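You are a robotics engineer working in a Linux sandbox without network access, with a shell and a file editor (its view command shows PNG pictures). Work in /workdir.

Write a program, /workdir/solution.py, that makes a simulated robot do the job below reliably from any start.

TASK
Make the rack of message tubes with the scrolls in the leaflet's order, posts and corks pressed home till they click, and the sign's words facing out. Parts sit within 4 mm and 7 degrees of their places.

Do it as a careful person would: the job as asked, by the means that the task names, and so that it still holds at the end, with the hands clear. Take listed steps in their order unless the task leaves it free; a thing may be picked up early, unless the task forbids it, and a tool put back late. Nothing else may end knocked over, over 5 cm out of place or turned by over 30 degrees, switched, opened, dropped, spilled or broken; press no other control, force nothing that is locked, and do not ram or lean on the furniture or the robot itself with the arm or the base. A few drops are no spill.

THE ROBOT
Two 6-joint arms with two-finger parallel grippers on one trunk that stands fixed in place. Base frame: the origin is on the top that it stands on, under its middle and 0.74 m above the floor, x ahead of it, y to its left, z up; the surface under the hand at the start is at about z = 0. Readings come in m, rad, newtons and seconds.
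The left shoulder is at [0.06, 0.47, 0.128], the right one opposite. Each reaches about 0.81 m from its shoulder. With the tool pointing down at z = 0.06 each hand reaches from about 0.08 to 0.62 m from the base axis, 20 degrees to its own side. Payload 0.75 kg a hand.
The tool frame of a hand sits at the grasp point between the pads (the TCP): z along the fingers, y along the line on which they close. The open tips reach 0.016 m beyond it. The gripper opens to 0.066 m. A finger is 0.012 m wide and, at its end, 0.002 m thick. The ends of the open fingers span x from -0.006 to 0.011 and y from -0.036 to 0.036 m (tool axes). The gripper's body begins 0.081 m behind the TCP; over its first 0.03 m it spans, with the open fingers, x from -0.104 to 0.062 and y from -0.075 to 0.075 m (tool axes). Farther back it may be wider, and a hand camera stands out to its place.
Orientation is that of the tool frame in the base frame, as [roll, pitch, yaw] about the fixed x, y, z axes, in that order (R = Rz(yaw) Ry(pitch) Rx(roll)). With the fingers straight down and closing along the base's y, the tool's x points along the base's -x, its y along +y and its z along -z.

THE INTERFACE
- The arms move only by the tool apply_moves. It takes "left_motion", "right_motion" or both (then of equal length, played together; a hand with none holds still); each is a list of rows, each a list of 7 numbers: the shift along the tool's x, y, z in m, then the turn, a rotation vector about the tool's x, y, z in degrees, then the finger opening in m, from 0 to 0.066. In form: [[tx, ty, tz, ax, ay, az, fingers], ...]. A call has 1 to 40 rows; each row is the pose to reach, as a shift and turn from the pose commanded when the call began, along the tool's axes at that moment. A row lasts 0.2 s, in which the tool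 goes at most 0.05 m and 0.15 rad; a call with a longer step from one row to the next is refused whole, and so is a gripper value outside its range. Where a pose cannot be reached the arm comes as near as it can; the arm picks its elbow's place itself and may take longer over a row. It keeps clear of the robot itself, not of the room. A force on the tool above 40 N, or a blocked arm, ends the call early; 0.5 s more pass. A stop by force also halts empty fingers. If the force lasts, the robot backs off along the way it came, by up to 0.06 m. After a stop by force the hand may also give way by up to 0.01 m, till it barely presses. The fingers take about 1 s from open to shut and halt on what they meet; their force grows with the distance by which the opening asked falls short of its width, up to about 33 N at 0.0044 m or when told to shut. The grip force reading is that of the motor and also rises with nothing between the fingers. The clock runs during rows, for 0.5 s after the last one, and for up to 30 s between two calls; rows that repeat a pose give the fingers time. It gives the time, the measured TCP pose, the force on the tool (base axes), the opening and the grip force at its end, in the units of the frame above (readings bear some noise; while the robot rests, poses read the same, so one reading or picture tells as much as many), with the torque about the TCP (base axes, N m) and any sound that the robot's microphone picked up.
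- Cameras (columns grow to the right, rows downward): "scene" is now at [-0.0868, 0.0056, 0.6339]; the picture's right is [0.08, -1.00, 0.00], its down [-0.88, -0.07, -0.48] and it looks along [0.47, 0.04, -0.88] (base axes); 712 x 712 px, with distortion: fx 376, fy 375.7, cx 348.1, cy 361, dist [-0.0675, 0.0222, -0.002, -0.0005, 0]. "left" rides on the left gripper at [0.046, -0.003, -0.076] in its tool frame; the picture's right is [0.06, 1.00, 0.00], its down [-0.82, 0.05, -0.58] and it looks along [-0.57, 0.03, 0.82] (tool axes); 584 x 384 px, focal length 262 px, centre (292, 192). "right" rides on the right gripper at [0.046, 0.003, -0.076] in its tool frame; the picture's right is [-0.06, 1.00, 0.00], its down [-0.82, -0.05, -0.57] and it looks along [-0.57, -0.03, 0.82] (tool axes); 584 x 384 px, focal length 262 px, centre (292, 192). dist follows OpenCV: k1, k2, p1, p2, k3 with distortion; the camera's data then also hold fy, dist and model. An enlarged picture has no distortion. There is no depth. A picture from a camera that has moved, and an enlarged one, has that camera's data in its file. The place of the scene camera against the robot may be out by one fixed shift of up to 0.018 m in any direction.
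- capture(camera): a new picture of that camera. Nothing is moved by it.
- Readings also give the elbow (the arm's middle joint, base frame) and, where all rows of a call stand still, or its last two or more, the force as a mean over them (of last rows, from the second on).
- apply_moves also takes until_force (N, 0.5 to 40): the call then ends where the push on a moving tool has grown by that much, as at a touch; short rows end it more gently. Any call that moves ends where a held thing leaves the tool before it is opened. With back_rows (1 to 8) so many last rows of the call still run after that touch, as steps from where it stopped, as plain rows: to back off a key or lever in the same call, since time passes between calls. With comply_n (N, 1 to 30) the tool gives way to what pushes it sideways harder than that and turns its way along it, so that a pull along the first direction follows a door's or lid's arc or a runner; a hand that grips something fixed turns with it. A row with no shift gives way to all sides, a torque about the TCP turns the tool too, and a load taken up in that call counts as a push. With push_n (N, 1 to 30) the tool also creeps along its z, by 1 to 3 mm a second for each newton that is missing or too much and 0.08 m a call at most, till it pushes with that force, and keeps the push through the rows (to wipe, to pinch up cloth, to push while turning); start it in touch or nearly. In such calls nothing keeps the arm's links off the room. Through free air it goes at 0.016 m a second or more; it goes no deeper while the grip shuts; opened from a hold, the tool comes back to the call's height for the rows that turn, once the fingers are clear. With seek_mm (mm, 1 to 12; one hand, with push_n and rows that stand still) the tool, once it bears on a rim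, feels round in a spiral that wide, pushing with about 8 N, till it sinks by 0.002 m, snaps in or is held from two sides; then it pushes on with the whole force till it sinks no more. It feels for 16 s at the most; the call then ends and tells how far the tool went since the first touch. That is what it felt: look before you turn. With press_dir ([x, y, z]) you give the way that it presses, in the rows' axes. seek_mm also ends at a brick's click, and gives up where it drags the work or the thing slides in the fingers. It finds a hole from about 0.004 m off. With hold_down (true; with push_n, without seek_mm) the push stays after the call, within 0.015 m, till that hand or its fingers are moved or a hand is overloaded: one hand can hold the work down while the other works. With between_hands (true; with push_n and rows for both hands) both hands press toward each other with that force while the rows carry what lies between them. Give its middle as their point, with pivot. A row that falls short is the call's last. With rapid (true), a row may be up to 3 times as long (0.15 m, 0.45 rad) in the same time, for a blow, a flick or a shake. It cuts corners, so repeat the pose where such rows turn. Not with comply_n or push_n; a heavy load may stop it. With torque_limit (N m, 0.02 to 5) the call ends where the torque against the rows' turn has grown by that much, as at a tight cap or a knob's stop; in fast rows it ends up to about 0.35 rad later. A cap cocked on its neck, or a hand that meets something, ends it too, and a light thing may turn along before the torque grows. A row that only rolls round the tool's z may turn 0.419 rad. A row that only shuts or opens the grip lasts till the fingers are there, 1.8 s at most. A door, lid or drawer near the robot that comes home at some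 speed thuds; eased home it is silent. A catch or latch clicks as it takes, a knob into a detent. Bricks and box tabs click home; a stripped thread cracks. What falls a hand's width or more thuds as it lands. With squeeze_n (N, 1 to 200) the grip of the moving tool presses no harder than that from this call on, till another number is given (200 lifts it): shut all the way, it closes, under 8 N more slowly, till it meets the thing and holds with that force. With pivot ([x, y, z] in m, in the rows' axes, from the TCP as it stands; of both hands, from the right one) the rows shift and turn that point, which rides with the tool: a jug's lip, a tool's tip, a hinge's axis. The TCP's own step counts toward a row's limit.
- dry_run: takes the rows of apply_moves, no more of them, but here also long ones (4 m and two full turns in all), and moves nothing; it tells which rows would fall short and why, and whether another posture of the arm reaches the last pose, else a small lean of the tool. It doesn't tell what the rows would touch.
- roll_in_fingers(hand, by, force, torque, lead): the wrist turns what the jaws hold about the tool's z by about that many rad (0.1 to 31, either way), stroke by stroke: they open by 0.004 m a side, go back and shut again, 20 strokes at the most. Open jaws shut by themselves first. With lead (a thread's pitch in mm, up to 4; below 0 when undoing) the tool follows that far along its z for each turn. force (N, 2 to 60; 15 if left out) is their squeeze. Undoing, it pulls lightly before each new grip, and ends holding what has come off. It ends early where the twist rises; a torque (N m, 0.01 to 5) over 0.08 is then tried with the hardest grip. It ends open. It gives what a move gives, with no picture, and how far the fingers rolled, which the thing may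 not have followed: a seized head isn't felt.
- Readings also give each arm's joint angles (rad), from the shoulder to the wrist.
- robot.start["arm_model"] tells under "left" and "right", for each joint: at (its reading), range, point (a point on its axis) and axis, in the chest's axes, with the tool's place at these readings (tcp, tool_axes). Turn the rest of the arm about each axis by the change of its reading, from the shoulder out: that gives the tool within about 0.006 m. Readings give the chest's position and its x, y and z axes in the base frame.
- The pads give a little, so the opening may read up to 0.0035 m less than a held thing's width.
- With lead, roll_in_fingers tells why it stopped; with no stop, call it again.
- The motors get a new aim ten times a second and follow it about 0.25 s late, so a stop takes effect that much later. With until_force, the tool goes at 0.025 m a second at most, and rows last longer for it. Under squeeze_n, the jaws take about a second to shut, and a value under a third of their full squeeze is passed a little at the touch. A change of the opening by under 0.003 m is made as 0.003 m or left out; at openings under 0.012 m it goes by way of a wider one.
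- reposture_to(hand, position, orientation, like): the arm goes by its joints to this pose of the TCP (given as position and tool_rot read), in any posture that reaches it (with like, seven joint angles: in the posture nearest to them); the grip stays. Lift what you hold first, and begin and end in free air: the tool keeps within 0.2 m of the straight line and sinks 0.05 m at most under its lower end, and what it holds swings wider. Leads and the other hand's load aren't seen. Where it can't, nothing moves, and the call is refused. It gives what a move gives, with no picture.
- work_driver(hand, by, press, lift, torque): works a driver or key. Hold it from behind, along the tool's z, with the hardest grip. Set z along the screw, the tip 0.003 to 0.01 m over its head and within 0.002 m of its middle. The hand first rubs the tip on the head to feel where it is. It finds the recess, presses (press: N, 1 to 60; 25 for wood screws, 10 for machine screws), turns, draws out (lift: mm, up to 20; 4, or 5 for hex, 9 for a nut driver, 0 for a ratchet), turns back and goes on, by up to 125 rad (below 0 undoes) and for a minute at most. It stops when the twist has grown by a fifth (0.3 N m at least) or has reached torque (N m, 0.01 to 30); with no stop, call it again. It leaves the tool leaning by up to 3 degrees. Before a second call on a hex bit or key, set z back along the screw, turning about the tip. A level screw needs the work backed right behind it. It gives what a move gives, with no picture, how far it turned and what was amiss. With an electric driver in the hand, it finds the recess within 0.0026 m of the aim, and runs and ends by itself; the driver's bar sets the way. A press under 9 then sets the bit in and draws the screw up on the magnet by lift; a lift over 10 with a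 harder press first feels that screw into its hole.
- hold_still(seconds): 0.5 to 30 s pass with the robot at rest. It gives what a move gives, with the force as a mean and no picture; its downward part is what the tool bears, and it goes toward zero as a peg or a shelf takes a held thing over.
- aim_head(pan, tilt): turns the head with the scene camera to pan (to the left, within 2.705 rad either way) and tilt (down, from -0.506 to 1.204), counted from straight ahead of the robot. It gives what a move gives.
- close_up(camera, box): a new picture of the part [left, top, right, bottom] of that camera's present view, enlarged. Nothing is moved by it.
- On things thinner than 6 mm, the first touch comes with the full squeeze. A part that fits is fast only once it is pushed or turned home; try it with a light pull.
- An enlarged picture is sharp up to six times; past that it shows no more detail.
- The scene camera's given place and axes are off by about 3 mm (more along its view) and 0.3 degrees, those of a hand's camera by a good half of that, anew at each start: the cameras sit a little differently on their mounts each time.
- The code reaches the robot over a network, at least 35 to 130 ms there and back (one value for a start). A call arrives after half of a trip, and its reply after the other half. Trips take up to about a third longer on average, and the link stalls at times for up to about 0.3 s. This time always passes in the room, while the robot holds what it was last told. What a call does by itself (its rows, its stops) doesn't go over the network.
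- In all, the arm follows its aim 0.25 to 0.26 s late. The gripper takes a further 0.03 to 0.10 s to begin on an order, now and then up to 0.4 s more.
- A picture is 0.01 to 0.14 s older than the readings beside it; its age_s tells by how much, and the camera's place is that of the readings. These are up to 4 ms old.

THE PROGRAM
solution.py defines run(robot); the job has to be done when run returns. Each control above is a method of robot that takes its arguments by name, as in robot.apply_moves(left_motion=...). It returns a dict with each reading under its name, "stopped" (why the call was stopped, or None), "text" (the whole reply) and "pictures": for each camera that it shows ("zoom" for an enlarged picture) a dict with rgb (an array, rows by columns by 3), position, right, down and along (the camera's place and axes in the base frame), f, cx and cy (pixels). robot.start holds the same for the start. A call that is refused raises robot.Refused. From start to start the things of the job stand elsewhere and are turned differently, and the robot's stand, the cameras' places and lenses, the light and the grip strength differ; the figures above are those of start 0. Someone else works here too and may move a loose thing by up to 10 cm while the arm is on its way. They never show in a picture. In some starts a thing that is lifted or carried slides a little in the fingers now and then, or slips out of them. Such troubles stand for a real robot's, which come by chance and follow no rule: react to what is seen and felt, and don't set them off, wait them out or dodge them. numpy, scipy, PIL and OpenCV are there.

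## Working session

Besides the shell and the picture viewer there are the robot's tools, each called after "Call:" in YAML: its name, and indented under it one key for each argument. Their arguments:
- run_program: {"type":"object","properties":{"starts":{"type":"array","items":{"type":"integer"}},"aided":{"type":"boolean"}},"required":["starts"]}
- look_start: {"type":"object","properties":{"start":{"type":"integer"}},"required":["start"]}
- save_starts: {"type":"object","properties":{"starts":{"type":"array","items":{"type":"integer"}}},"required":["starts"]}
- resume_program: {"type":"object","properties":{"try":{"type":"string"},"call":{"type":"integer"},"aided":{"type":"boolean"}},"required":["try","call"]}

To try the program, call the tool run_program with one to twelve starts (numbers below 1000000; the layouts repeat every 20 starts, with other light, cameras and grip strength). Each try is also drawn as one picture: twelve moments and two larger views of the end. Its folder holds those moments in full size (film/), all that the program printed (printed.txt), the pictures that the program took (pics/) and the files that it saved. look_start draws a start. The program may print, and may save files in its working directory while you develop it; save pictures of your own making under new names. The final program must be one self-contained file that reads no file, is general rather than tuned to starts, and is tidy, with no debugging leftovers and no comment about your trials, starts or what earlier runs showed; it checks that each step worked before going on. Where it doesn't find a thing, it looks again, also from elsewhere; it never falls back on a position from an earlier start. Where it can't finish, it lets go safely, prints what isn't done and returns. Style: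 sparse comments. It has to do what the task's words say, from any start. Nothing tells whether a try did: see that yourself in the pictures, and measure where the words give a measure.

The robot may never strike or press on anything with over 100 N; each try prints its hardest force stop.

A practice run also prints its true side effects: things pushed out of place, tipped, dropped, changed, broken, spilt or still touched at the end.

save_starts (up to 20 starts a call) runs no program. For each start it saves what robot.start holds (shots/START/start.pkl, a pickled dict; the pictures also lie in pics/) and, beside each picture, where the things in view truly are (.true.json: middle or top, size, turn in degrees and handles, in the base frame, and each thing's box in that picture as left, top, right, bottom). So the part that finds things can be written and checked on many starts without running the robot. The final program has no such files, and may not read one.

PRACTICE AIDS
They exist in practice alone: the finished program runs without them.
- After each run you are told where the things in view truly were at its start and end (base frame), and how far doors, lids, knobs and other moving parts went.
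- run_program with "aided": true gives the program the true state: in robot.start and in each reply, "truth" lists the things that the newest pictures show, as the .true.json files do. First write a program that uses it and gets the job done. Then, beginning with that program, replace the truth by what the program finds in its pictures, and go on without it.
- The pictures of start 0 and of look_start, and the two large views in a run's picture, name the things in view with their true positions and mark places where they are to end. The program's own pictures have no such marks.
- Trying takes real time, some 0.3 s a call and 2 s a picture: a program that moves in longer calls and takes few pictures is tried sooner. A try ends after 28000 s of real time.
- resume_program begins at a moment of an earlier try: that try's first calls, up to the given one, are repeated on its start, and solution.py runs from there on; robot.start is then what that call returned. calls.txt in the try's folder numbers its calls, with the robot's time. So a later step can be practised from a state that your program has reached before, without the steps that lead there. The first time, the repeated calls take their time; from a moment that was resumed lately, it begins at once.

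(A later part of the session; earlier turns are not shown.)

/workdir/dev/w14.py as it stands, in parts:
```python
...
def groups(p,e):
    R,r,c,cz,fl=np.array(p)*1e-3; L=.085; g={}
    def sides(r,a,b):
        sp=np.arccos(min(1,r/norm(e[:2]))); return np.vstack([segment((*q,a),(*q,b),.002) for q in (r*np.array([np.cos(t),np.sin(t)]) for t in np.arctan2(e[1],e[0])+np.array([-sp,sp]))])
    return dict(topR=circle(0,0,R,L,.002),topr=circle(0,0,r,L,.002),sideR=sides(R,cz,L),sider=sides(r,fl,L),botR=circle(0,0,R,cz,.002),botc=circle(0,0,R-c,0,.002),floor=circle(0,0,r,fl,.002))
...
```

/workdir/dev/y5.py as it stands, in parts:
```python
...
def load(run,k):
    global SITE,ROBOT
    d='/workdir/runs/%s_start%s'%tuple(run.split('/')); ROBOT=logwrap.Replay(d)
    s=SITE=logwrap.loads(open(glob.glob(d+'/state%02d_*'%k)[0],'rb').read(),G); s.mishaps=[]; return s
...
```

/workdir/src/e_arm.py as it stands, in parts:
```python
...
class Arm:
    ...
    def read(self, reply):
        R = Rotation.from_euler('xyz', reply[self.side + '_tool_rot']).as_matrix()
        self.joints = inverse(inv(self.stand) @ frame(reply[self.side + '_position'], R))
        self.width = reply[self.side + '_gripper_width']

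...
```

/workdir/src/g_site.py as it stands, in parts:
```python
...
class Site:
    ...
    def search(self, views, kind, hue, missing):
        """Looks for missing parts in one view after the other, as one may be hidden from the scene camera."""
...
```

```bash
cd /workdir; cat dev/devtail.py dev/st.py dev/pics.py; python3 dev/st.py 044/86 455 560 'xxxx' | cut -c1-220 | head -90
```

```text
import sys,os,time,pickle,traceback,functools; sys.path.insert(0,'/workdir/dev')
import logwrap
np.set_printoptions(precision=1,suppress=True,linewidth=200)
QUIET=[]; IMG={}; ROBOT=None; LOG=[]; SITE=None
def calls(): return len(ROBOT.log)-1 if isinstance(ROBOT,logwrap.Rec) else ROBOT.i
def note(*a):
    t='[%d] '%calls()+' '.join('%.3g'%x if isinstance(x,(float,np.floating)) else str(x) for x in a)
    if isinstance(ROBOT,logwrap.Rec): open('notes.txt','a').write(t+'\n')
    else: LOG.append(t)
def picture(view,things,col=(255,0,0)):
    img=IMG.get(id(view.rgb),(0,None))[1]
    for t in things: img=logwrap.draw(view,placed(t.pose,visible_edges(view,t,SITE.things if SITE and t.bearer not in SITE.arms else [])[0]),col,img=img)
    if len(IMG)>6: IMG.pop(next(iter(IMG)))
    IMG[id(view.rgb)]=view.rgb,img; d='' if isinstance(ROBOT,logwrap.Rec) else '/workdir/v/'
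    cv2.imwrite(d+'o%04d%s.jpg'%(calls(),'s'*(view.rgb.shape[1]!=584)),(view.rgb if img is None else img)[:,:,::-1],[1,92])
def wrap(robot):
    global ROBOT
    ROBOT=robot if isinstance(robot,logwrap.Replay) else logwrap.Rec(robot); return ROBOT
def hook(owner,name):
    def deco(f):
        old=owner[name] if isinstance(owner,dict) else getattr(owner,name)
        new=lambda *a,**k: f(old,*a,**k)
        if isinstance(owner,dict): owner[name]=new
        else: setattr(owner,name,new)
    return deco
G=globals()
@hook(G,'refit')
def _(old,thing,views,others,prior,reach):
    c=frame([0,0,thing.length/2]); b=thing.pose@c; r=old(thing,views,others,prior,reach)
    note('  fit',thing.kind,'r%d'%(reach*1e3),offset(thing.pose@c,b)*1e3,r,'' if getattr(views[0],'located',1) else 'unlocated')
    for v in views:
        if reach<.01 and not QUIET: picture(v,[thing],(255,255,0) if thing.bearer in SITE.arms else (255,0,0))
    return r
@hook(Arm,'peck')
def _(old,s,goal,*a):
    old(s,goal,*a); note('  peck',-s.error(goal,s.held.seat[:3,3] if s.held else np.zeros(3))*1e3,'push %.1f'%s.push)
@hook(G,'enter')
def _(old,arm,*a,**k):
    note('ENTER',arm.held.kind,arm.side,'tilt',tilt(arm.pose)); r=old(arm,*a,**k); note('ENTERED',int(r)); return r
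@hook(G,'let_go')
def _(old,site,arm,b,pose):
    note('LETGO',arm.held.kind,(arm.held.at()-pose[:3,3])*1e3); old(site,arm,b,pose)
@hook(Arm,'sink')
def _(old,s,goal,about,*a):
    n=calls(); r=old(s,goal,about,*a); note('  sink',calls()-n,-s.error(goal,about)*1e3,'push %.1f'%s.push,s.robot.heard); return r
@hook(Arm,'bear')
def _(old,s,f,about,*a):
    old(s,f,about,*a); note('   bear',f,-s.error(a[0],about)*1e3,'F',ROBOT.log[-1][2][s.side+'_ft_force'] if isinstance(ROBOT,logwrap.Rec) else '',s.robot.heard)
@hook(Arm,'grip')
def _(old,s,*a,**k):
    old(s,*a,**k); note('  grip',a[0]*1e3,s.width*1e3)
def tilt(T): return round(np.arccos(-T[2,2])/DEG)
@hook(G,'plan')
def _(old,site,things,goal,*a,**k):
    t=time.process_time(); r=old(site,things,goal,*a,**k)
    if r[1]: note('PLAN',r[1].kind,'cost',r[0],r[2].side,'from',r[1].middle*1e3,'up %.1f'%r[1].pose[2,2],'pitch',round(np.arctan2(-r[3][0,2],-r[3][2,2])/DEG),'goal' if r[4] is goal else (r[4][:3,3]*1e3,round(r[4][2,2])),'cpu %.1f'%(time.process_time()-t))
    else: note('PLAN none',things[0].kind)
    return r
@hook(Site,'survey')
def _(old,s,*a):
    QUIET.append(1)
    try: r=old(s,*a)
    finally: QUIET.pop()
    note('SURVEY',' '.join('%s%s:%.2f'%(t.kind[0],(t.middle*1e3).round().astype(int),t.score) for t in s.things if t.kind in ROUND and not t.bearer and hasattr(t,'score'))); picture(s.scene,s.things); return r
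@hook(Site,'in_order')
def _(old,s,h):
    r=old(s,h); note('ORDER',[[tuple(x) for x in h].index(x) for x in r],np.array(r).ravel()*100); return r
@hook(G,'withdraw')
def _(old,s):
    note('RECOVER'); return old(s)
@hook(G,'inspect')
def _(old,s,part,y):
    r=old(s,part,y); note('INSPECT',part.kind,int(r[0]),r[1]*1e3); return r
@hook(G,'refit_ends')
def _(old,t,*a):
    z=t.pose[:3,2].copy(); s=t.surety; r=old(t,*a)
    if t.surety!=s: note('ENDS',t.kind,'up %.1f'%t.pose[2,2],s,t.surety,'FLIPPED'*int(z@t.pose[:3,2]<0))
    return r
@hook(Site,'__init__')
def _(old,s,*a):
    global SITE; SITE=s; old(s,*a)
@hook(Setback,'__init__')
def _(old,s,*a):
    old(s,*a); note('SETBACK',*a)
def dump(site,k):
    L=site.robot; keep=L.robot,L.start,getattr(site,'scene',None); L.robot=L.start=site.scene=None
    try: open('state%02d_%d.pkl'%(k,calls()),'wb').write(logwrap.dumps(site,G))
    finally:
        L.robot,L.start,site.scene=keep
STEP=[0]
@hook(G,'persist')
def _(old,site,action,*a):
    if isinstance(ROBOT,logwrap.Rec): dump(site,STEP[0]); ROBOT.save()
    note('STEP',STEP[0],*a[:2]); STEP[0]+=1
    return old(site,action,*a)
@hook(G,'run')
def _(old,robot):
    global SITE
    robot=wrap(robot)
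    try:
        if os.path.exists('/workdir/dev/resume.txt') and robot.start['t']>1:
            f=[l for l in open('/workdir/dev/resume.txt').read().split() if abs(pickle.load(open(os.path.dirname(l)+'/log.pkl','rb'))[int(l[:-4].split('_')[-1])][2]['t']-robot.start['t'])<.2][0]
            site=SITE=logwrap.loads(open(f,'rb').read(),G); site.robot.robot=robot; STEP[0]=int(os.path.basename(f)[5:7])
            for step in list(steps(site))[STEP[0]:]: persist(site,*step)
            retire(site)
        else: old(robot)
    except Trouble as e: print('not done',e)
    except logwrap.Done: raise
    except Exception as e: note(traceback.format_exc()); print('CRASH',repr(e)[:200])
    finally: robot.save()
import sys,re
run,a,b=sys.argv[1],int(sys.argv[2]),int(sys.argv[3]); skip=sys.argv[4] if len(sys.argv)>4 else 'XXX'
for l in open('/workdir/runs/%s_start%s/notes.txt'%tuple(run.split('/'))):
    m=re.match(r'\[(\d+)\]',l)
    if m and a<=int(m.group(1))<=b and not re.search(skip,l): print(re.sub(r' +',' ',l.rstrip())[:150].replace('[ ','['))
import cv2,sys,glob
sys.path.insert(0,'/workdir/dev'); import logwrap
ims=[]
for a in sys.argv[1:]:
    d,ns=a.split(':'); d=glob.glob('/workdir/runs/%s_start%s'%tuple(d.split('/')))[0]; fs=sorted(glob.glob(d+'/o*.jpg'))
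    for n in ns.split(','):
        f=fs[int(n)] if n[0]=='-' else d+'/o%04d%s.jpg'%(int(n.rstrip('s')),'s'*n.endswith('s'))
        im=cv2.imread(f)[:,:,::-1]
        if im.shape[:2]==(384,584): im=im[:,100:484]
        if im.shape[1]<800: im=cv2.resize(im,(400,400),interpolation=cv2.INTER_AREA)
        ims.append(im)
logwrap.show(ims,min(4,len(ims)) if ims[0].shape[1]<800 else 1)
[455] grip 24 24.1
[458] fit base r5 [0.1 0. 0.5 0.3 0.1 -0.5] 0.745
[458] fit scroll r8 [2.9 0.9 -0.8 4.9 24.6 0. ] 0.719
[458] INSPECT scroll 1 -0.799
[458] STEP 15 cork 0.08
[458] PLAN cork cost 0.982 left from [142.8 249. 20.3] up 1.0 pitch 12 goal cpu 0.4
[463] fit cork r7 [-0.1 0.3 0.6 -0. -0.9 -0. ] 0.888
[463] fit cork r7 [4.3 -2.1 0.1 -0. 0.2 0. ] 0.335
[463] ENDS cork up 1.0 0.56 0.653
[466] sink 1 [-0.6 0.9 -1.5 4.9 4.8 2.8] push -1.2 snap
[467] grip 0 24.1
[472] fit cork r4 [0.7 -1.5 0.9 0.9 -0.7 0. ] 0.45
[472] fit cork r12 [-0.9 2.6 5.2 -27.9 -14.1 -0.1] 0.673
[472] fit cork r12 [-0. 0.1 0.1 -3.5 -3.8 0.1] 0.672
[472] fit cork r12 [2. -5. 0.1 106.5 42.6 0.6] 0.368
[472] ENDS cork up 1.0 0.653 0.404
[472] fit base r5 [0.2 -0. 0.2 0.9 0. 0.4] 0.723
[472] fit tube r4 [-0.6 -0.9 -0.1 0.1 -4.9 -0. ] 0.709
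[472] ENTER cork left tilt 12
[473] peck [1.3 0.8 -0.1 3.2 -2.3 -3.9] push -0.9
[474] peck [0.3 0.9 -0.6 2.2 1.7 -0.3] push -4.8
[475] peck [3. 0.1 2.2 -1.9 -3.4 -2.2] push -1.4
[477] sink 2 [3.4 -2. 4.4 -12.1 -4.8 -0.2] push 6.7
[478] peck [1.7 1. -0.4 0.5 3.2 2.8] push -4.1
[480] sink 2 [1.9 0.7 2.4 -6.4 -3.2 4.8] push 3.1
[481] peck [1.6 0.8 2. -6.8 -2.3 -0.8] push 0.0
[483] sink 2 [-0.4 0.6 2.4 -2.3 -0.3 1.8] push 4.9
[483] ENTERED 0
[488] fit cork r4 [-0.1 -0. 0. -4.8 1.7 0. ] 0.715
[488] fit cork r12 [-0. -0. 0. -11. 4.3 0. ] 0.721
[488] fit cork r12 [-0. -0. 0. -11. 4.3 0. ] 0.721
[488] fit cork r12 [-1.8 -3.8 1.8 102.5 -41.3 -0.1] 0.364
[488] ENDS cork up 1.0 0.404 0.457
[488] fit base r5 [-0.1 -0.1 0.2 0.1 0.9 -0.9] 0.711
[488] fit tube r4 [-0.6 -1. 0.1 2.8 -8.9 -0. ] 0.735
[488] ENTER cork left tilt 10
[489] peck [0.5 1.3 -0. 3. 0.9 -4.2] push -0.3
[490] peck [0.8 0.7 1.2 -4.1 2. -2. ] push -6.2
[491] peck [0.4 1.3 0.6 -0.4 0.8 1.9] push 1.4
[492] sink 1 [0.4 1.3 2.4 0.2 2.7 4.1] push 3.8
[493] peck [1.2 0.3 3.1 -7.9 -3.1 1.8] push -2.2
[495] sink 2 [-0.1 -1.5 5.2 -10.7 -2.3 3.3] push 5.9
[496] peck [1. 0.3 1.3 -4.8 0.1 2.1] push 0.9
[497] sink 1 [0.9 -1.7 4.4 -9.4 1.5 0.7] push 4.7
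[497] ENTERED 0
[501] fit cork r4 [0. -0.1 0. -7.2 2.3 0. ] 0.655
[501] fit cork r12 [-0.1 -0.2 0.1 -36.3 15.1 0.1] 0.705
[501] fit cork r12 [-0.1 -0.2 0.1 -36.3 15.1 0.1] 0.705
[501] fit cork r12 [-1.8 -4.3 1. 54.6 -19.9 -0.2] 0.42
[501] ENDS cork up 1.0 0.457 0.384
[501] fit base r5 [0. -0. 0.2 0.2 -0.7 0.6] 0.708
[501] fit tube r4 [-0.3 -0.8 -0.2 -0.7 -0.8 -0. ] 0.733
[501] ENTER cork left tilt 10
[502] peck [1. 1.3 -0.3 1. 3.5 -2.4] push -1.2
[503] peck [1.2 0.5 0. -0.1 0.7 -1.7] push -9.0
[504] peck [-0.1 -1. 2. -4.8 2. -4.1] push -5.6
[506] sink 2 [-1.2 -1.4 4.5 -9.1 1.3 -2.3] push 6.9
[507] peck [1.4 -0.1 2.1 -5.9 -1.7 -4.1] push 0.6
[508] sink 1 [-0.1 -2.1 3.8 -11.6 -0.1 -2. ] push 4.9
[509] peck [0.5 0.7 0.6 -4.5 -0.1 2. ] push -3.7
[512] sink 3 [1.1 1.4 2.4 -3. 1.5 6.4] push 4.9
[512] ENTERED 0
[517] fit cork r4 [-0.1 0.1 0.2 -4.7 1. 0. ] 0.575
[517] fit cork r12 [0. -0.3 -0. -54.7 1.1 0.5] 0.65
[517] fit cork r12 [-0. 0.1 0.2 0.4 0.8 -0. ] 0.648
[517] fit cork r12 [0.1 -3.1 2.7 67.6 -3.9 -0.5] 0.396
[517] ENDS cork up 1.0 0.384 0.352
[517] fit base r5 [-0. -0. 0.3 0.6 -0.4 0.5] 0.711
[517] fit tube r4 [-0.2 -0.9 -0. -0.1 -2.1 -0. ] 0.741
[517] ENTER cork left tilt 9
[518] peck [1.3 0.7 -0.2 3.6 -1. -3.8] push -1.8
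[519] peck [0.7 0.9 0. -1.8 2.7 -0.9] push -8.0
[520] peck [0.7 0.2 2.4 -4.7 -1.4 -1.4] push -4.1
[522] sink 2 [-1.8 -1.2 4.8 -9.7 0.3 -0.7] push 6.4
[523] peck [1.1 0.4 1.7 -3.5 -1.4 -4.5] push 1.0
[524] sink 1 [2.2 -1.5 4.4 -6.3 -5.5 -2.1] push 4.7
[525] peck [1.1 0.4 -1.2 0.4 0.8 -3.3] push -7.7
[529] sink 4 [1.3 1.8 1.7 -2.5 0.6 -0.7] push 5.2
[529] ENTERED 0
[533] fit cork r4 [-0.1 0.2 0.4 1.5 -0.3 -0. ] 0.64
[533] fit cork r12 [-0.1 0.3 0.4 5. -0.8 -0. ] 0.645
[533] fit cork r12 [-0.1 0.3 0.4 5. -0.8 -0. ] 0.645
[533] fit cork r12 [0.3 -3.6 1.9 82.1 -0.7 -0. ] 0.44
[533] ENDS cork up 1.0 0.352 0.305
[533] fit base r5 [0. -0. 0.2 0.6 -0.2 0. ] 0.708
[533] fit tube r4 [-0.1 -0.8 0.1 1.6 -4.5 -0. ] 0.722
[533] ENTER cork left tilt 6
[534] peck [1.9 0.5 -0.3 3.3 -0.1 -4.8] push -3.1
[535] peck [1.2 0.5 -2.9 3.8 3. -3.6] push -11.9
[536] peck [0.9 -1. 2.5 -9.2 -2.7 2.2] push -3.9
```

```bash
cd /workdir; cat src/d_find.py | sed -n 1,190p
```

```text
# ---------------------------------------------------------------- finding things

WHITE = ('tube', 'post')
PLATE_STAND, HOLE_FLOOR, LEAFLET_LEAN = 0.008, 0.003, 0.535
LEAST_SCORE, TRUSTED_SCORE, SURE_SCORE = 0.5, 0.92, 1.05
# Glass shows weaker edges and colour than the other parts.
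GLASS_SHARE = 0.78


def ramp(value, low, high):
    return np.clip((value - low) / (high - low), 0, 1)


def tones(view):
    """The picture's colours with the camera's cast taken out: the mat is near (-0.7, 0.3), the table (0.3, 0)."""
    if view.tones is None:
        c, g = (cv2.GaussianBlur(a, (0, 0), 1.2) for a in (view.warmth, view.green))
        lit = (view.free > 0.5) & (view.grey > np.log(45)) & (view.image.max(2) < 248)
        mat = lit & (view.teal > 0.9)
        cold, teal = (np.median(a[mat]) if mat.sum() > 500 else usual for a, usual in ((c, -0.75), (g, 0.3)))
        wood = lit & (c > cold + 0.85)
        warm = np.median(c[wood]) if wood.sum() > 3000 else cold + 1.12
        view.tones = np.dstack([(c - warm) / (warm - cold) + 0.3, g - teal + 0.3]).astype('f4')
    return view.tones


def likeness(view, kind, hue=None):
    """How much each pixel has the colour of such a thing, from 0 to 1."""
    c, g = np.moveaxis(tones(view), 2, 0)
    glare = 0.14 * ramp(view.image[..., 0], 225, 252) + 0.04 * ramp(view.image[..., 1], 235, 252)
    if kind == 'tube':
        like = ramp(c, -0.58, -0.48) * ramp(c + glare, 0.25, 0.17) * ramp(g, 0.3, 0.22) * ramp(view.grey, 3.9, 4.3)
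    elif kind == 'post':
        like = ramp(c, -0.3, -0.2) * ramp(c + glare, 0.23, 0.16) * ramp(view.grey, 4.2, 4.7)
    elif kind == 'cork':
        like = ramp(c, 0.33, 0.43) * ramp(g, 0.16, 0.08) * ramp(g, -0.25, -0.15)
    elif kind == 'sign':
        like = ramp(g, -0.15, -0.3) * ramp(c, -0.1, 0.05)
    elif kind == 'scroll':
        like = ramp(np.hypot(c - hue[0], g - hue[1]), 0.3, 0.15)
    else:
        like = ramp(c, 0.0, 0.2) * ramp(g, -0.3, -0.15)
    return (like * view.free).astype('f4')


def resting(kind):
    """The ways in which a thing can rest, as turns and the height of its middle over the floor."""
    thing = Thing(kind, np.eye(4))
    half = thing.length / 2
    if kind in ROUND:
        ways = [(np.eye(3), half)] + [(turn(0, np.pi), half)] * (kind == 'cork')
        return ways + [(turn(2, a * DEG) @ turn(1, np.pi / 2), thing.radius) for a in range(0, 360, 15)]
    yaws = [turn(2, a * DEG) for a in range(-90, 90, 6)]
    return [(R, half + stand) for R in yaws for stand in ((PLATE_STAND, 0) if kind == 'plate' else (0,))]


def probes(view, thing, R, middles):
    """Pixels on and just beside a thing for each place of its middle."""
    if thing.kind not in ROUND:
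        (hx, hy), h = thing.solids[0][0], thing.length / 2
        on = lattice([-0.8 * hx, 0.8 * hx], np.linspace(-0.92, 0.92, 7) * hy, [h] if hx > 0.01 else [0, 0.7 * h])
        off = np.vstack([lattice([hx + 0.005], np.linspace(-0.9, 0.9, 5) * hy, [h + 0.003]),
                         lattice([-hx - 0.005], np.linspace(-0.9, 0.9, 5) * hy, [-h - 0.005]),
                         lattice([-0.5 * hx, 0.5 * hx], [-hy - 0.009, hy + 0.009], [0])])
        return (view.project(middles[:, None] + P @ R.T) for P in (on, off))
    rays = unit(middles - view.eye)[:, None]
    axis = R[:, 2]
    side = unit(np.cross(rays, axis + 1e-4))
    ahead = np.cross(side, rays)
    low, high = {'post': (-0.025, 0.015), 'cork': (-0.002, 0.0105)}.get(thing.kind, np.array([-0.5, 0.5]) * thing.length)
    spine = middles[:, None] + np.linspace(low, high, 6 if thing.kind != 'cork' else 2)[:, None] * axis
    cap = thing.radius * abs(rays @ axis)[..., None] * ahead
    ends = np.concatenate([spine[:, :1] - 0.6 * cap, spine[:, -1:] + 0.6 * cap], 1)
    on = [spine + k * thing.radius * side for k in (-0.65, 0, 0.65)] + [ends]
    off = [spine + k * (thing.radius + 0.004) * side for k in (-1, 1)]
    beyond = middles[:, None] + np.array([[-0.5], [0.5]]) * thing.length * axis + np.array([[-1], [1]]) * (cap + 0.004 * ahead)
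    off += [beyond + k * thing.radius * side for k in (-0.4, 0.4)]
    return (view.project(np.concatenate(P, 1)) for P in (on, off))


def colour_score(views, thing, R, middles):
    """How much more of the thing's colour lies within its outline than around it."""
    total, weight = 0, 1e-6
    for view in views:
        like, clear = view.likeness
        on, off = probes(view, thing, R, middles)
        seen = view.sample(clear, on).mean(1)
        inside = view.sample(like, on).mean(1) / (seen + 1e-6)
        around = view.sample(like, off).mean(1) / np.maximum(view.sample(clear, off).mean(1), 0.5)
        w = seen ** 2 * (1 if view is views[0] else np.clip(0.2 / norm(middles - view.eye, axis=1), 0, 0.8) ** 2)
        total, weight = total + w * (inside - 0.7 * around), weight + w
    return total / np.maximum(weight, 0.3)


def map_likeness(view, kind, hue, known):
    """Keeps the likeness with the view, leaving out the known things that are of such a colour."""
    clear = view.free.copy()
    for thing in known:
        if thing.kind in ('leaflet', kind) or (thing.kind in WHITE) == (kind in WHITE):
            view.blot(clear, carry(thing.pose, thing.corners()))
    view.likeness = likeness(view, kind, hue) * clear, clear


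def guesses(views, kind, hue, area, count):
    """Groups of rival poses of rest, within the area (two corners), whose outline holds the thing's colour."""
    thing, view = Thing(kind, np.eye(4), hue), views[0]
    like = view.likeness[0]
    xy = lattice(*(np.arange(lo, hi, 0.003 if kind in ROUND else 0.004) for lo, hi in zip(*area)))
    outside = (abs(xy) - MAT_HALF).max(1)
    size = int(2.2 * min(thing.radius, 0.007) * view.f / norm(np.r_[xy.mean(0), 0] - view.eye)) + 1
    near = cv2.blur(like, (size, size))
    found = []
    for R, height in resting(kind):
        middles = np.c_[xy, floor_at(xy) + height]
        upright = abs(R[2, 2]) > 0.5
        if kind in ROUND and upright:
            middles = middles[(outside < 0) | (outside > 0.6 * thing.radius)]
        spot = [0, 0, 0.012 - height] if kind == 'tube' and upright else R @ [0.8 * thing.radius * (kind == 'plate'), 0, 0]
        middles = middles[view.sample(near, view.project(middles + spot)) > 0.3]
        if len(middles):
            middles = middles[np.argsort(-colour_score(views[:1], thing, R, middles))[:count * (60 if upright else 12)]]
            found += [(score, R, m) for score, m in zip(colour_score(views, thing, R, middles), middles) if score > 0.2]
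    if not found:
        return
    _, turns, middles = (np.array(a) for a in zip(*sorted(found, key=lambda f: -f[0])))
    axes = turns[:, :, 2 if kind in ROUND else 1]
    sight = unit(middles - view.eye)
    left = np.ones(len(middles), bool)
    while left.any():
        lead = left.argmax()
        apart = np.cross(middles - middles[lead], sight[lead])
        lengthwise = unit(np.cross(axes[lead], sight[lead]))
        sideways = norm(apart - np.outer(apart @ lengthwise, lengthwise), axis=1)
        group = left & (sideways < 0.014) & (norm(apart, axis=1) < max(0.018, 0.45 * thing.length))
        left &= ~group
        poses = []
        while group.any() and len(poses) < {'cork': 7, 'tube': 4, 'post': 3, 'scroll': 3}.get(kind, 1):
            i = group.argmax()
            group &= (abs(axes @ axes[i]) < 0.85) | (norm((middles - middles[i]) * [1, 1, 4], axis=1) > 0.025)
            poses.append(frame(middles[i], turns[i]) @ frame([0, 0, -thing.length / 2]))
        flip = {'base': frame(R=turn(2, np.pi)), 'post': FLIPS['post'], 'cork': FLIPS['cork']}.get(kind)
        poses += [pose @ flip for pose in poses if flip is not None]
        yield [Thing(kind, pose, hue) for pose in poses]


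def in_block(kind, hue, known):
    """Such things as they would stand in the holes of their block."""
    return [Thing(kind, block.pose @ frame([x, y, HOLE_FLOOR]), hue)
            for block in known if block.kind == kind + ' block' for x, y, _ in HOLES[block.kind]]


def visible_edges(view, thing, others):
    edges = thing.contour(view.eye)
    world = placed(thing.pose, edges)
    keep = view.sees(world[:, :3]) & (world[:, 2] > floor_at(world) - 0.002)
    near = [t for t in others if t is not thing and (t.kind, thing.kind) != ('tube', 'scroll')
            and norm(np.cross(t.middle - view.eye, unit(thing.middle - view.eye))) < 0.2]
    return edges[keep & ~hidden_by(near, view.eye, world[:, :3])], len(edges)


def search_edges(thing, views, others, prior, reach):
    """The nudge that lays most of the thing's edges on steps in colour (cross-entropy search)."""
    tables = []
    for view in views:
        edges = placed(thing.pose, visible_edges(view, thing, others)[0])
        score, s, uv, n = view.profiles(edges, reach * view.f / norm(thing.middle - view.eye))
        slope = ((view.project(edges[:, None, :3] + 1e-4 * np.eye(3)) - uv[:, None]) * n[:, None]).sum(2) / 1e-4
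        J = np.c_[slope, np.cross(edges[:, :3] - thing.middle, slope)] / (s[1] - s[0])
        tables.append((view, (score / (score + 0.12)).astype('f4'), J))
    random = np.random.default_rng(0)
    mean = np.zeros(6)
    spread = inv(prior + weights([0.6 * reach] * 3, [0.6 * reach / norm(thing.corners().std(0))] * 3))
    for _ in range(5):
        X = random.multivariate_normal(mean, spread, 500)
        X[0] = mean
        gain = -0.5 * ((X @ prior) * X).sum(1)
        for view, score, J in tables:
            if len(J):
                where = np.dstack(np.broadcast_arrays(X @ J.T + score.shape[1] // 2, np.arange(len(J))))
                gain += 0.7 * view.sample(score, where).sum(1)
        best = X[np.argsort(-gain)[:12]]
        mean, spread = best[0], np.cov(best.T) + 0.05 * spread
    return mean


def fit(thing, views, others, prior, reach):
    """Moves the thing by up to the reach, till its edges lie on those in the pictures."""
    centre = frame([0, 0, thing.length / 2])
    start = thing.pose @ centre
    if thing.kind in ROUND:
```

```bash
cd /workdir; cat dev/tr.py; python3 dev/pics.py 044/86:463,472,472s,488 ; sed -n 190,335p src/d_find.py
```

```text
import pickle,sys,glob,numpy as np
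d=glob.glob('/workdir/runs/%s_start%s'%tuple(sys.argv[1].split('/')))[0]
log=pickle.load(open(d+'/log.pkl','rb'))
a,b=int(sys.argv[2]),int(sys.argv[3]); pat=sys.argv[4]
for i in range(a,b+1):
    n,k,r=log[i]
    s='%d %s'%(i,n)
    if n=='apply_moves':
        side='left' if 'left_motion' in k else 'right'
        s+=' %s n%d pos %s F %s %s %s'%(side[0],len(k[side+'_motion']),np.round(np.array(r[side+'_position'])*1000),np.round(r[side+'_ft_force']),r['stopped'] or '',r.get('heard') or '')
    for t in r.get('truth') or []:
        if pat in t.get('name',''): s+=' | %s %s %s'%(t['name'],np.round(np.array(t['centre'])*1000),t.get('yaw'))
    print(s[:230])
    if thing.kind in ROUND:
        prior = prior + 1e6 * np.outer(*[np.r_[0, 0, 0, thing.pose[:3, 2]]] * 2)
    x = search_edges(thing, views, others, prior, reach)
    thing.pose = nudged(start, x) @ inv(centre)

    def misfit(x):
        pose = nudged(start, x)
        return np.concatenate([((v.project(carry(pose, P)) - q) * n).sum(1) for v, P, q, n in found])

    for reach in (0.0012, 0.0007):
        found = []
        for view in views:
            edges, _ = visible_edges(view, thing, others)
            pixels = max(1.5, reach * view.f / norm(thing.middle - view.eye))
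            strength, q, n = view.find_edges(placed(thing.pose, edges), pixels)
            ok = strength > 0.04
            found.append((view, edges[ok, :3] - centre[:3, 3], q[ok], n[ok] / pixels * ramp(strength[ok, None], -0.1, 0.2)))
        x, _ = solve(misfit, prior * 3, 0.45, x, 3)
        thing.pose = nudged(start, x) @ inv(centre)


def support(thing, views, others):
    """The share of the thing's edges that the pictures bear out."""
    total = count = 0
    for view in views:
        edges, whole = visible_edges(view, thing, others)
        edges = placed(thing.pose, edges)
        near = max(0.8, 0.0004 * view.f / norm(thing.middle - view.eye))
        strength, q, n = view.find_edges(edges, 2.5 * near)
        miss = ((view.project(edges[:, :3]) - q) * n).sum(1)
        total += (ramp(strength, 0.03, 0.15) * np.exp(-0.5 * (miss / near) ** 2)).sum()
        count += len(edges) + 0.1 * (whole - len(edges))
    return total / max(count, 1)


def enough(thing, level):
    return level * (GLASS_SHARE if thing.kind == 'tube' else 1)


def refit(thing, views, others, prior, reach):
    fit(thing, views, others, prior, reach)
    return support(thing, views, others)


def refit_ends(thing, views, others, prior, reach):
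    """Like refit, but turns a part end for end once all its pictures so far speak for that."""
    if thing.kind not in UNLIKE_ENDS or thing.kind == 'post' and thing.standing and not thing.bearer:
        return refit(thing, views, others, prior, reach)
    rival = Thing(thing.kind, thing.pose @ FLIPS[thing.kind])
    own, other = (refit(t, views, [t for t in others if t is not thing], prior, reach) for t in (thing, rival))
    thing.surety = min(thing.surety, 0.1) + own - other
    if thing.surety < 0:
        thing.pose, thing.surety = rival.pose, -thing.surety
    return max(own, other)


def prior_about(thing, pivot, shifts, turns):
    """How freely the thing may shift along, and turn about, the axes of the pivot frame."""
    A = np.kron(np.eye(2), pivot[:3, :3].T)
    A[:3, 3:] = pivot[:3, :3].T @ np.cross(np.eye(3), pivot[:3, 3] - thing.middle).T
    return A.T @ weights(shifts, turns) @ A


def rest_prior(thing):
    """How freely a thing that rests on the table or the mat may differ from a guess."""
    off_mat = (abs(carry(thing.pose, thing.corners())[:, :2]) - MAT_HALF).max(1)
    lying = thing.kind in ROUND and abs(thing.pose[2, 2]) < 0.9
    if lying and off_mat.min() < 0.012 and off_mat.max() > -0.012:
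        return weights([0.01, 0.01, 0.005], [0.2] * 3)
    rise = 0.004 if thing.kind == 'plate' else 0.0007
    return weights([0.01, 0.01, rise], [0.005, 0.005, 0.3])


def witnesses(thing, views):
    """The first view, and the two others that show the thing best."""
    corners = carry(thing.pose, thing.corners())
    worth = [view.sees(corners).mean() ** 3 / norm(thing.middle - view.eye) for view in views[1:]]
    return views[:1] + [views[1 + i] for i in np.argsort(worth)[::-1][:2] if worth[i] > 1]


def appraise(thing, views, known):
    """Fits a guess and tells how well it is borne out in edges and colour."""
    views = witnesses(thing, views)
    reach = 0.008 if thing.kind in ROUND else 0.014
    fit(thing, views[:1], known, rest_prior(thing), reach)
    if len(views) > 1:
        fit(thing, views, known, rest_prior(thing), 0.005)
    thing.colour = colour_score(views, thing, thing.pose[:3, :3], thing.middle[None])[0]
    thing.edge = support(thing, views, known)
    steep = abs(thing.pose[2, 2])
    unlikely = 0.2 * (steep > 0.9 and abs(lowest(thing) - floor_at(thing.middle)) > 0.006) + 0.06 * (0.1 < steep < 0.9)
    unlikely += 0.04 * (thing.kind == 'cork' and not thing.standing)
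    return thing.edge + 0.5 * thing.colour - unlikely * (thing.kind in ROUND)


def overlap(view, a, b):
    """The share of the smaller outline that two things have in common."""
    hulls = [cv2.convexHull(view.project(carry(t.pose, t.corners())).astype('f4')) for t in (a, b)]
    return cv2.intersectConvexConvex(*hulls)[0] / min(cv2.contourArea(h) for h in hulls)


def clash(view, a, b):
    sunk = distances(b.footprints(), carry(a.pose, a.corners())).min() < -0.003
    if b.kind not in ROUND and a.kind in ROUND:
        return sunk and not a.standing or a.kind == 'cork' and overlap(view, a, b) > 0.8
    return sunk or overlap(view, a, b) > (0.75 if a.kind == b.kind else 0.9)


def find(views, kind, count, area, known, hue=None):
    """The best borne out things of a kind beside the known ones, so many at the most."""
    for view in views:
        map_likeness(view, kind, hue, known)
    housed = [t for t in in_block(kind, hue, known) if (area[0] < t.at()[:2]).all() and (t.at()[:2] < area[1]).all()
              and colour_score(views, t, t.pose[:3, :3], t.middle[None])[0] > 0.15]
    found, spare = [], 2 + bool(housed)
    for group in itertools.chain([housed], guesses(views, kind, hue, area, count)):
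        group = [t for t in group if not any(overlap(views[0], t, other) > 0.8 for other in found)]
        for thing in group:
            thing.score = appraise(thing, views, known)
        good = [t for t in group if t.score > LEAST_SCORE and not any(clash(views[0], t, other) for other in known)]
        ranked, found = sorted(found + good, key=lambda t: -t.score), []
        for thing in ranked:
            if not any(clash(views[0], thing, other) for other in found):
                found.append(thing)
        spare -= bool(group) and (len(found) >= count or not good)
        if spare < 0 or len(found) >= count and found[count - 1].score > SURE_SCORE:
            break
    return found[:count]


def find_leaflet(view):
    """The leaflet leans back behind the mat, and is the only thing there that is full of print."""
    (_, half), _, height = SOLIDS['leaflet'][0]
    ys, zs = np.arange(-0.7, 0.7, 0.002), np.arange(0.4 * height, height, 0.002)
    sheet = carry(frame([MAT_HALF[0] + 0.03, 0, 0], turn(1, LEAFLET_LEAN)), lattice([0], ys, zs))
    grey = view.sample(view.grey, view.project(sheet)).reshape(len(ys), len(zs))
    ink = ramp(cv2.morphologyEx(grey, cv2.MORPH_BLACKHAT, np.ones((7, 7))), 0.1, 0.3).mean(1)
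    y = ys[np.convolve(ramp(ink, 0.02, 0.08), np.hanning(int(half / 0.001) + 20) ** 0.2, 'same').argmax()]
    tries = [Thing('leaflet', frame([MAT_HALF[0] + dx, y + dy, 0], turn(1, LEAFLET_LEAN)))
             for dx, dy in lattice([0.025, 0.05], [-0.03, -0.01, 0.01])]
    scores = [refit(t, [view], [], weights([0.02, 0.02, 0.002], [0.003, 0.02, 0.03]), 0.02) for t in tries]
    return [tries[np.argmax(scores)]] if max(scores) > 0.3 else []
```

View /workdir/v/a.png

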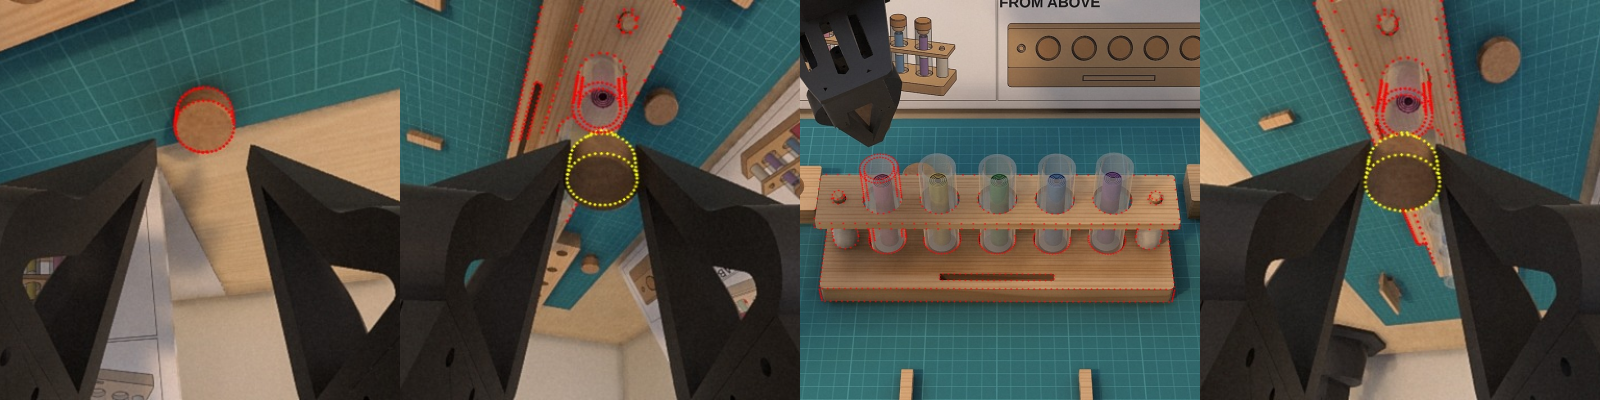

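```bash
cd /workdir; python3 - <<'E'
import pickle,numpy as np
log=pickle.load(open('runs/044_start86/log.pkl','rb'))
for i in range(459,560):
    n,k,r=log[i]
    for t in r.get('truth') or []:
        if 'cork' in t.get('name','') and (t['centre'][2]>0.05 or i<468): print(i,n,k.get('camera'),t['name'],np.round(np.array(t['centre'])*1000,1),{a:b for a,b in t.items() if a not in('name','centre','box','size')}, np.round(np.array(r['left_position'])*1000,1) if 'left_position' in r else '')
E
python3 dev/st.py 044/86 536 680 'peck|fit|ENDS' | head -60
```

```text
462 capture left cork stopper [508. 264.  21.] {'yaw': -102.0, 'tilt': 0, 'foot_top_z': [0.01, 0.031]} 
462 capture left cork stopper [337. 432.  13.] {'yaw': -180.0, 'tilt': 90, 'foot_top_z': [-0.005, 0.03]} 
463 close_up scene cork stopper [508. 264.  21.] {'yaw': -102.0, 'tilt': 0, 'foot_top_z': [0.01, 0.031]} 
463 close_up scene cork stopper [337. 432.  13.] {'yaw': -180.0, 'tilt': 90, 'foot_top_z': [-0.005, 0.03]} 
471 capture left cork stopper [389.  95. 149.] {'yaw': -147.0, 'tilt': 7, 'foot_top_z': [0.136, 0.161]} 
472 close_up scene cork stopper [389.  95. 149.] {'yaw': -147.0, 'tilt': 6, 'foot_top_z': [0.136, 0.161]} 
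487 capture left cork stopper [387.  93. 142.] {'yaw': 173.0, 'tilt': 6, 'foot_top_z': [0.13, 0.155]} 
488 close_up scene cork stopper [387.  93. 142.] {'yaw': 173.0, 'tilt': 6, 'foot_top_z': [0.13, 0.155]} 
500 capture left cork stopper [388.  95. 141.] {'yaw': 173.0, 'tilt': 7, 'foot_top_z': [0.129, 0.153]} 
501 close_up scene cork stopper [388.  95. 141.] {'yaw': 173.0, 'tilt': 7, 'foot_top_z': [0.129, 0.153]} 
516 capture left cork stopper [387.  94. 139.] {'yaw': -167.0, 'tilt': 9, 'foot_top_z': [0.126, 0.151]} 
517 close_up scene cork stopper [387.  94. 139.] {'yaw': -167.0, 'tilt': 9, 'foot_top_z': [0.126, 0.151]} 
532 capture left cork stopper [387.  93. 142.] {'yaw': -167.0, 'tilt': 6, 'foot_top_z': [0.13, 0.154]} 
533 close_up scene cork stopper [387.  93. 142.] {'yaw': -167.0, 'tilt': 6, 'foot_top_z': [0.131, 0.154]} 
548 close_up scene cork stopper [253. 450. 288.] {'yaw': -80.0, 'tilt': 2, 'foot_top_z': [0.277, 0.299]} 
549 close_up scene cork stopper [253. 450. 288.] {'yaw': -80.0, 'tilt': 2, 'foot_top_z': [0.277, 0.299]} 
550 close_up scene cork stopper [253. 450. 288.] {'yaw': -80.0, 'tilt': 2, 'foot_top_z': [0.277, 0.299]} 
553 capture left cork stopper [225. 268. 204.] {'yaw': -50.0, 'tilt': 5, 'foot_top_z': [0.192, 0.216]} 
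556 capture left cork stopper [382. 297. 197.] {'yaw': -50.0, 'tilt': 10, 'foot_top_z': [0.184, 0.209]} 
559 capture left cork stopper [298. 122. 189.] {'yaw': -137.0, 'tilt': 29, 'foot_top_z': [0.172, 0.205]} 
[538] sink 2 [-2.2 -2.1 5.4 -7.4 2.4 4.3] push 5.1
[540] sink 1 [1.5 0.9 2.3 -2.1 2.6 3.3] push 3.2
[543] sink 2 [-1.2 -0.1 5. -9. 2.2 -0.8] push 7.0
[543] ENTERED 0
[543] SETBACK the cork didn't go into its tube
[543] RECOVER
[572] SURVEY c[81 59 20]:1.32 c[78 -392 20]:1.30 c[122 -191 20]:1.28 c[-28 416 13]:1.20
[572] PLAN cork cost 1.07 left from [-111.6 436. 287.1] up 1.0 pitch 6 goal cpu 0.1
[577] ENTER cork left tilt 6
[582] sink 2 [0.6 0.9 3.1 -5. -3.2 0.3] push 5.4
[584] sink 1 [-0.6 0.9 2.9 -0.7 0.9 0.4] push 3.6
[586] sink 1 [0.4 -3.1 5.7 -10.2 -5.2 0.3] push 5.2
[586] ENTERED 0
[590] ENTER cork left tilt 5
[595] sink 2 [1.1 -0.7 3. -5.2 -3.5 4.5] push 5.7
[598] sink 2 [-0.5 -1.9 3.6 -7.1 -2.7 -2.6] push 3.7
[600] sink 1 [0.1 0.2 3. -3.4 -2.2 -4.5] push 4.8
[600] ENTERED 0
[604] ENTER cork left tilt 6
[609] sink 2 [1.3 1.7 4.8 -3.7 -2.7 0.5] push 6.5
[611] sink 1 [0.4 -3.4 5.9 -9.7 -6.7 -1.6] push 5.4
[614] sink 2 [1.3 -0.3 4.3 -10.6 -1.1 -1.9] push 6.4
[614] ENTERED 0
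[618] ENTER cork left tilt 3
[623] sink 2 [0.2 0.2 5. -6.2 -4.4 3.8] push 6.9
[625] sink 1 [1.6 -1.9 5.4 -6.8 -5.2 2.9] push 5.1
[628] sink 2 [1.6 0.5 4.4 -6.7 -5.2 2.8] push 6.2
[628] ENTERED 0
[632] ENTER cork left tilt 3
[636] sink 1 [0.9 -2.2 5.7 -13. -4.6 0.6] push 5.1
[638] sink 1 [2.4 -0. 4.9 -6.4 -4.4 -1.1] push 5.7
[640] sink 1 [-0.1 1. 4.2 -5.9 -3.6 -1.3] push 3.0
[640] ENTERED 0
[640] SETBACK the cork didn't go into its tube
[640] RECOVER
[678] SURVEY c[81 59 20]:1.32 c[78 -392 20]:1.30 c[122 -191 20]:1.28 c[-28 416 13]:1.20
[678] PLAN cork cost 4.36 left from [-111.6 435.6 290.6] up 1.0 pitch 4 (array([-10., 320., 10.]), 1) cpu 1.5
```

```bash
cd /workdir; for a in "037/65 460 500" "043/85 424 460" "044/90 427 460" "043/90 429 460"; do echo == $a; python3 dev/st.py $a 'peck|ENDS|fit base|fit tube' | head -22; done
```

```text
== 037/65 460 500
[460] fit scroll r8 [0. -0.3 -0.5 -0.4 -3.5 -0. ] 0.746
[460] INSPECT scroll 1 -0.487
[460] STEP 15 cork 0.08
[460] PLAN cork cost 0.962 left from [-12. 244. 19.9] up 1.0 pitch 12 goal cpu 0.5
[465] fit cork r7 [-0.2 0.5 0.8 -0.3 -1.2 -0. ] 0.894
[465] fit cork r7 [4.1 -0.3 0.1 0.4 0.3 0. ] 0.233
[467] sink 0 [-0.2 0.4 -1.2 0.8 8.6 1.4] push -7.0 snap
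[468] grip 0 24.4
[473] fit cork r4 [-0.1 1. -0.4 -0.7 -1.4 0. ] 0.307
[473] fit cork r12 [0.8 -2.4 5.4 11.8 5.2 -0.1] 0.478
[473] fit cork r12 [0.3 -0.3 6.6 -108. -40.7 1.1] 0.661
[473] fit cork r12 [0. 0.3 0.4 -7.6 -3.3 0.3] 0.674
[473] fit cork r12 [-1.4 3.6 8.1 81.6 26. 1.7] 0.507
[473] ENTER cork left tilt 12
[477] sink 1 [-0.6 -0.4 3.9 -8.7 1.3 4. ] push 5.3
[479] sink 1 [-0.9 0.9 4.7 -6.3 0.2 5.4] push 3.5
[481] sink 1 [0.4 -0.6 3.4 -4.8 2.4 2. ] push 3.2
[481] ENTERED 0
[486] fit cork r4 [-0.1 -0. 0.2 2.6 -0.4 -0. ] 0.612
[486] fit cork r12 [0.1 0.1 0. 19.1 -4.4 -0.1] 0.617
[486] fit cork r12 [0.1 0.1 0. 19.1 -4.4 -0.1] 0.617
[486] fit cork r12 [-0. -0.1 8.6 23.2 -6.5 -0.1] 0.455
== 043/85 424 460
[427] fit cork r7 [-0.4 0.2 0.7 -0.2 -0.8 -0. ] 0.802
[427] fit cork r7 [4. -0.4 0.1 0.4 0.2 0. ] 0.254
[430] sink 1 [-0.2 0.6 -1.3 6.2 1.1 -5.5] push -1.2 snap
[431] grip 0 24
[436] fit cork r4 [1.1 -1.6 1.4 0.1 -0.5 0. ] 0.436
[436] fit cork r12 [-1.2 1.7 4.2 14.6 1.5 0. ] 0.666
[436] fit cork r12 [-0. 0.1 0.1 -7.8 -4.7 -0.1] 0.655
[436] fit cork r12 [1.6 -2.5 2. -155.2 -61.1 -0.7] 0.315
[436] ENTER cork left tilt 12
[442] sink 3 [-0.1 -0. 1.1 -1.2 -0.1 0.3] push 4.1
[442] ENTERED 1
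[443] bear 4 [-0. 0.1 -5. -1.1 -0.1 -2. ] F [-2.9, 2.3, 7.8]
[444] bear 7 [-0.5 1. -5.1 5.1 0. 0.3] F [-5.5, 4.7, 11.0]
[445] LETGO cork [-0.4 -0.4 2.1]
[447] grip 35 34.9
[450] fit cork r8 [0.3 -0.9 1.3 -0.6 -19.4 -0. ] 0.708
[450] INSPECT cork 1 1.34
[453] fit cork r7 [0.1 0. 0.7 -19.2 8. -0.3] 0.758
[454] grip 1 0
[456] sink 1 [1.3 1.4 8.9 2.5 -2.3 8.8] push 2.5
[457] bear 8 [0.3 -0.2 -0.3 -1.8 -0.9 2. ] F [0.2, 1.0, 12.5]
[458] bear 13 [0.5 -0.1 -0.5 -3.2 1.6 1.1] F [5.9, -5.9, 18.8]
== 044/90 427 460
[430] fit cork r7 [0.1 -0.3 0.4 -0.2 -0.5 -0. ] 0.755
[430] fit cork r7 [4.4 -0.6 0.1 -0.3 0.4 -0. ] 0.246
[433] sink 1 [-1. 0.1 -1.2 3.8 4.9 -3.7] push -0.7 snap
[434] grip 0 24.1
[439] fit cork r4 [0.5 -1.8 1.2 5.1 2.3 0. ] 0.352
[439] fit cork r12 [-0.8 2.1 3.6 6. 2.6 0. ] 0.566
[439] fit cork r12 [-0.4 0.7 0.8 9.6 4.6 0. ] 0.565
[439] fit cork r12 [2. -4.5 0.2 132.3 48.6 0.1] 0.361
[439] ENTER cork left tilt 12
[446] sink 4 [-0.4 -0.3 0.6 -0.8 2.9 -1. ] push 3.0
[446] ENTERED 1
[447] bear 4 [0.5 0.6 -5.6 4.2 0.3 -0.2] F [-4.8, 3.8, 5.0]
[448] bear 7 [0.9 2.3 -5.8 9.5 -0.1 0.1] F [-2.0, 1.8, 9.7]
[449] LETGO cork [1.1 0.6 1.5]
[451] grip 35 34.7
[454] fit cork r8 [-0. 1.1 0.8 -50.3 37.9 0. ] 0.616
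[454] INSPECT cork 1 0.798
[457] fit cork r7 [-0.2 0.2 0.3 27.9 34.3 -2.9] 0.632
[458] grip 1 0
[460] sink 1 [-0. 0.2 10.5 -3.7 0.4 -2.3] push 2.2
== 043/90 429 460
[432] fit cork r7 [-0.5 -0.1 0.6 -0.1 -0.8 -0. ] 0.873
[432] fit cork r7 [3.8 0. 0.1 -0.1 0.7 0. ] 0.204
[435] sink 1 [-1.2 0. -1.9 -0.4 6.3 2.1] push -0.9 snap
[436] grip 0 23.8
[441] fit cork r4 [1.2 -0.7 1.4 0.1 3.1 -0. ] 0.516
[441] fit cork r12 [-0.8 0.3 1.6 -4.1 1.8 -0. ] 0.608
[441] fit cork r12 [-0.2 -0. 0.2 -0.5 3.3 -0. ] 0.611
[441] fit cork r12 [4. -2.6 0.8 56.3 65.4 -0.6] 0.396
[441] ENTER cork left tilt 12
[445] sink 1 [-0.7 0.2 0.3 -1.3 0.6 0.5] push 3.3
[445] ENTERED 1
[446] bear 4 [-0.9 0.3 -7.2 0.1 2.1 0. ] F [4.6, -6.1, 10.2]
[447] bear 7 [-0.8 0.6 -7.4 0.1 2. 0.1] F [6.6, -8.5, 15.2]
[448] LETGO cork [-0.7 0.2 -0.3]
[450] grip 35 34.7
[453] fit cork r8 [-0.3 -0.3 1.2 -15.2 65.6 -0.1] 0.706
[453] INSPECT cork 1 1.27
[456] fit cork r7 [0.3 -0. 0. -18.7 20.7 0.9] 0.775
[457] grip 1 0
[459] sink 1 [1.5 -0.5 9.3 -2. -2.6 3.1] push 2.4
[460] bear 8 [-0.4 0.5 -0.3 2.6 1.1 0.3] F [0.5, 0.9, 13.6]
```

```bash
cd /workdir; cat dev/slide.py; python3 - <<'E'
import glob,re
for d in sorted(glob.glob('runs/0[34]*')):
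    if d[5:8] not in ('035','036','037','038','043','044'): continue
    try: L=open(d+'/notes.txt').read().split('\n')
    except: continue
    step=None; out=[]; i=0
    for i,l in enumerate(L):
        m=re.search(r'STEP (\d+)',l)
        if m: step=int(m.group(1))
        m=re.search(r'PLAN cork .* (left|right) .* up (\S+) pitch (\S+)',l)
        if m: pl=m.groups()
        if re.search(r'grip 0 2[345]',l) and step and 15<=step<=19:
            fits=[]
            for l2 in L[i+1:i+8]:
                m=re.search(r'fit cork r(\d+) \[(.*)\] (\S+)',l2)
                if not m: break
                fits.append((int(m.group(1)),[float(x) for x in m.group(2).split()],float(m.group(3))))
            if len(fits)>=2 and fits[1][2]>fits[0][2]+.06 or len(fits)>4: out.append('%d%s%s:%.1f'%(step,pl[0][0],pl[2],fits[0][1][2]+fits[-3][1][2]))
    print(d[5:],' '.join(out))
E
```

```text
# true motion of a held thing against the tool, between successive truth readings
import pickle,glob,sys,numpy as np,re
for d in sorted(glob.glob('/workdir/runs/0*_start*')):
    n=int(d.split('/')[-1][:3])
    if n<int(sys.argv[1]) or n in(39,40,41,42): continue
    try: N=open(d+'/notes.txt').read().splitlines()
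    except: continue
    fresh=False
    for k,l in enumerate(N):
        w=l.split()
        if len(w)>2 and w[1]=='grip' and w[2]=='0': fresh=True; g=w[0]
        if fresh and len(w)>3 and w[1]=='fit' and w[3]=='r4':
            fresh=False
            rows=[x for x in N[k:k+7] if x.startswith(w[0]) and ' fit '+w[2] in x]
            v=lambda x:(np.array(re.findall(r'\[([^\]]*)\]',x)[1].split(),float),float(x.split(']')[2].split()[0]))
            if len(rows)<2: continue
            a,sa=v(rows[0]); b,sb=v(rows[1])
            if np.linalg.norm(a[:3])>2.8 or sb>sa+.06 or sa<.35: print(d[-11:],w[0],w[2],a,sa,'|',b,sb,len(rows))
035_start68 18r22:-2.2
035_start69 
035_start70 18r22:-1.3
035_start71 
035_start72 
035_start75 19r12:-1.5
035_start76 16r22:-3.5 17r22:-0.4 18l32:-0.2
035_start77 17r22:-2.6 18l32:-3.7 19r12:-4.3
037_start60 17r22:-1.9 18l32:-0.8 19r32:-1.8
037_start61 
037_start62 
037_start63 18r12:-0.5
037_start64 
037_start65 15l12:6.2 17r22:-3.4
037_start66 16r32:-3.7 17r22:0.1 18l32:-0.3 19l-45:-0.2
037_start96 16r22:-2.3 17r22:-2.1
038_start67 17r22:-1.9
038_start73 
038_start74 
038_start78 
038_start79 19r22:-0.7
038_start80 
038_start81 
038_start82 
043_start83 
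043_start84 
043_start85 15l12:5.6 19l32:0.5
043_start86 
043_start87 17r22:-2.1
043_start88 17r22:-2.6 19r42:-7.6
043_start89 17r22:-1.4
043_start90 15l12:3.0
044_start65 17r22:-1.4
044_start67 19l42:0.1
044_start83 
044_start86 15l12:6.1
044_start88 19r42:-7.2
044_start90 15l12:4.8
```

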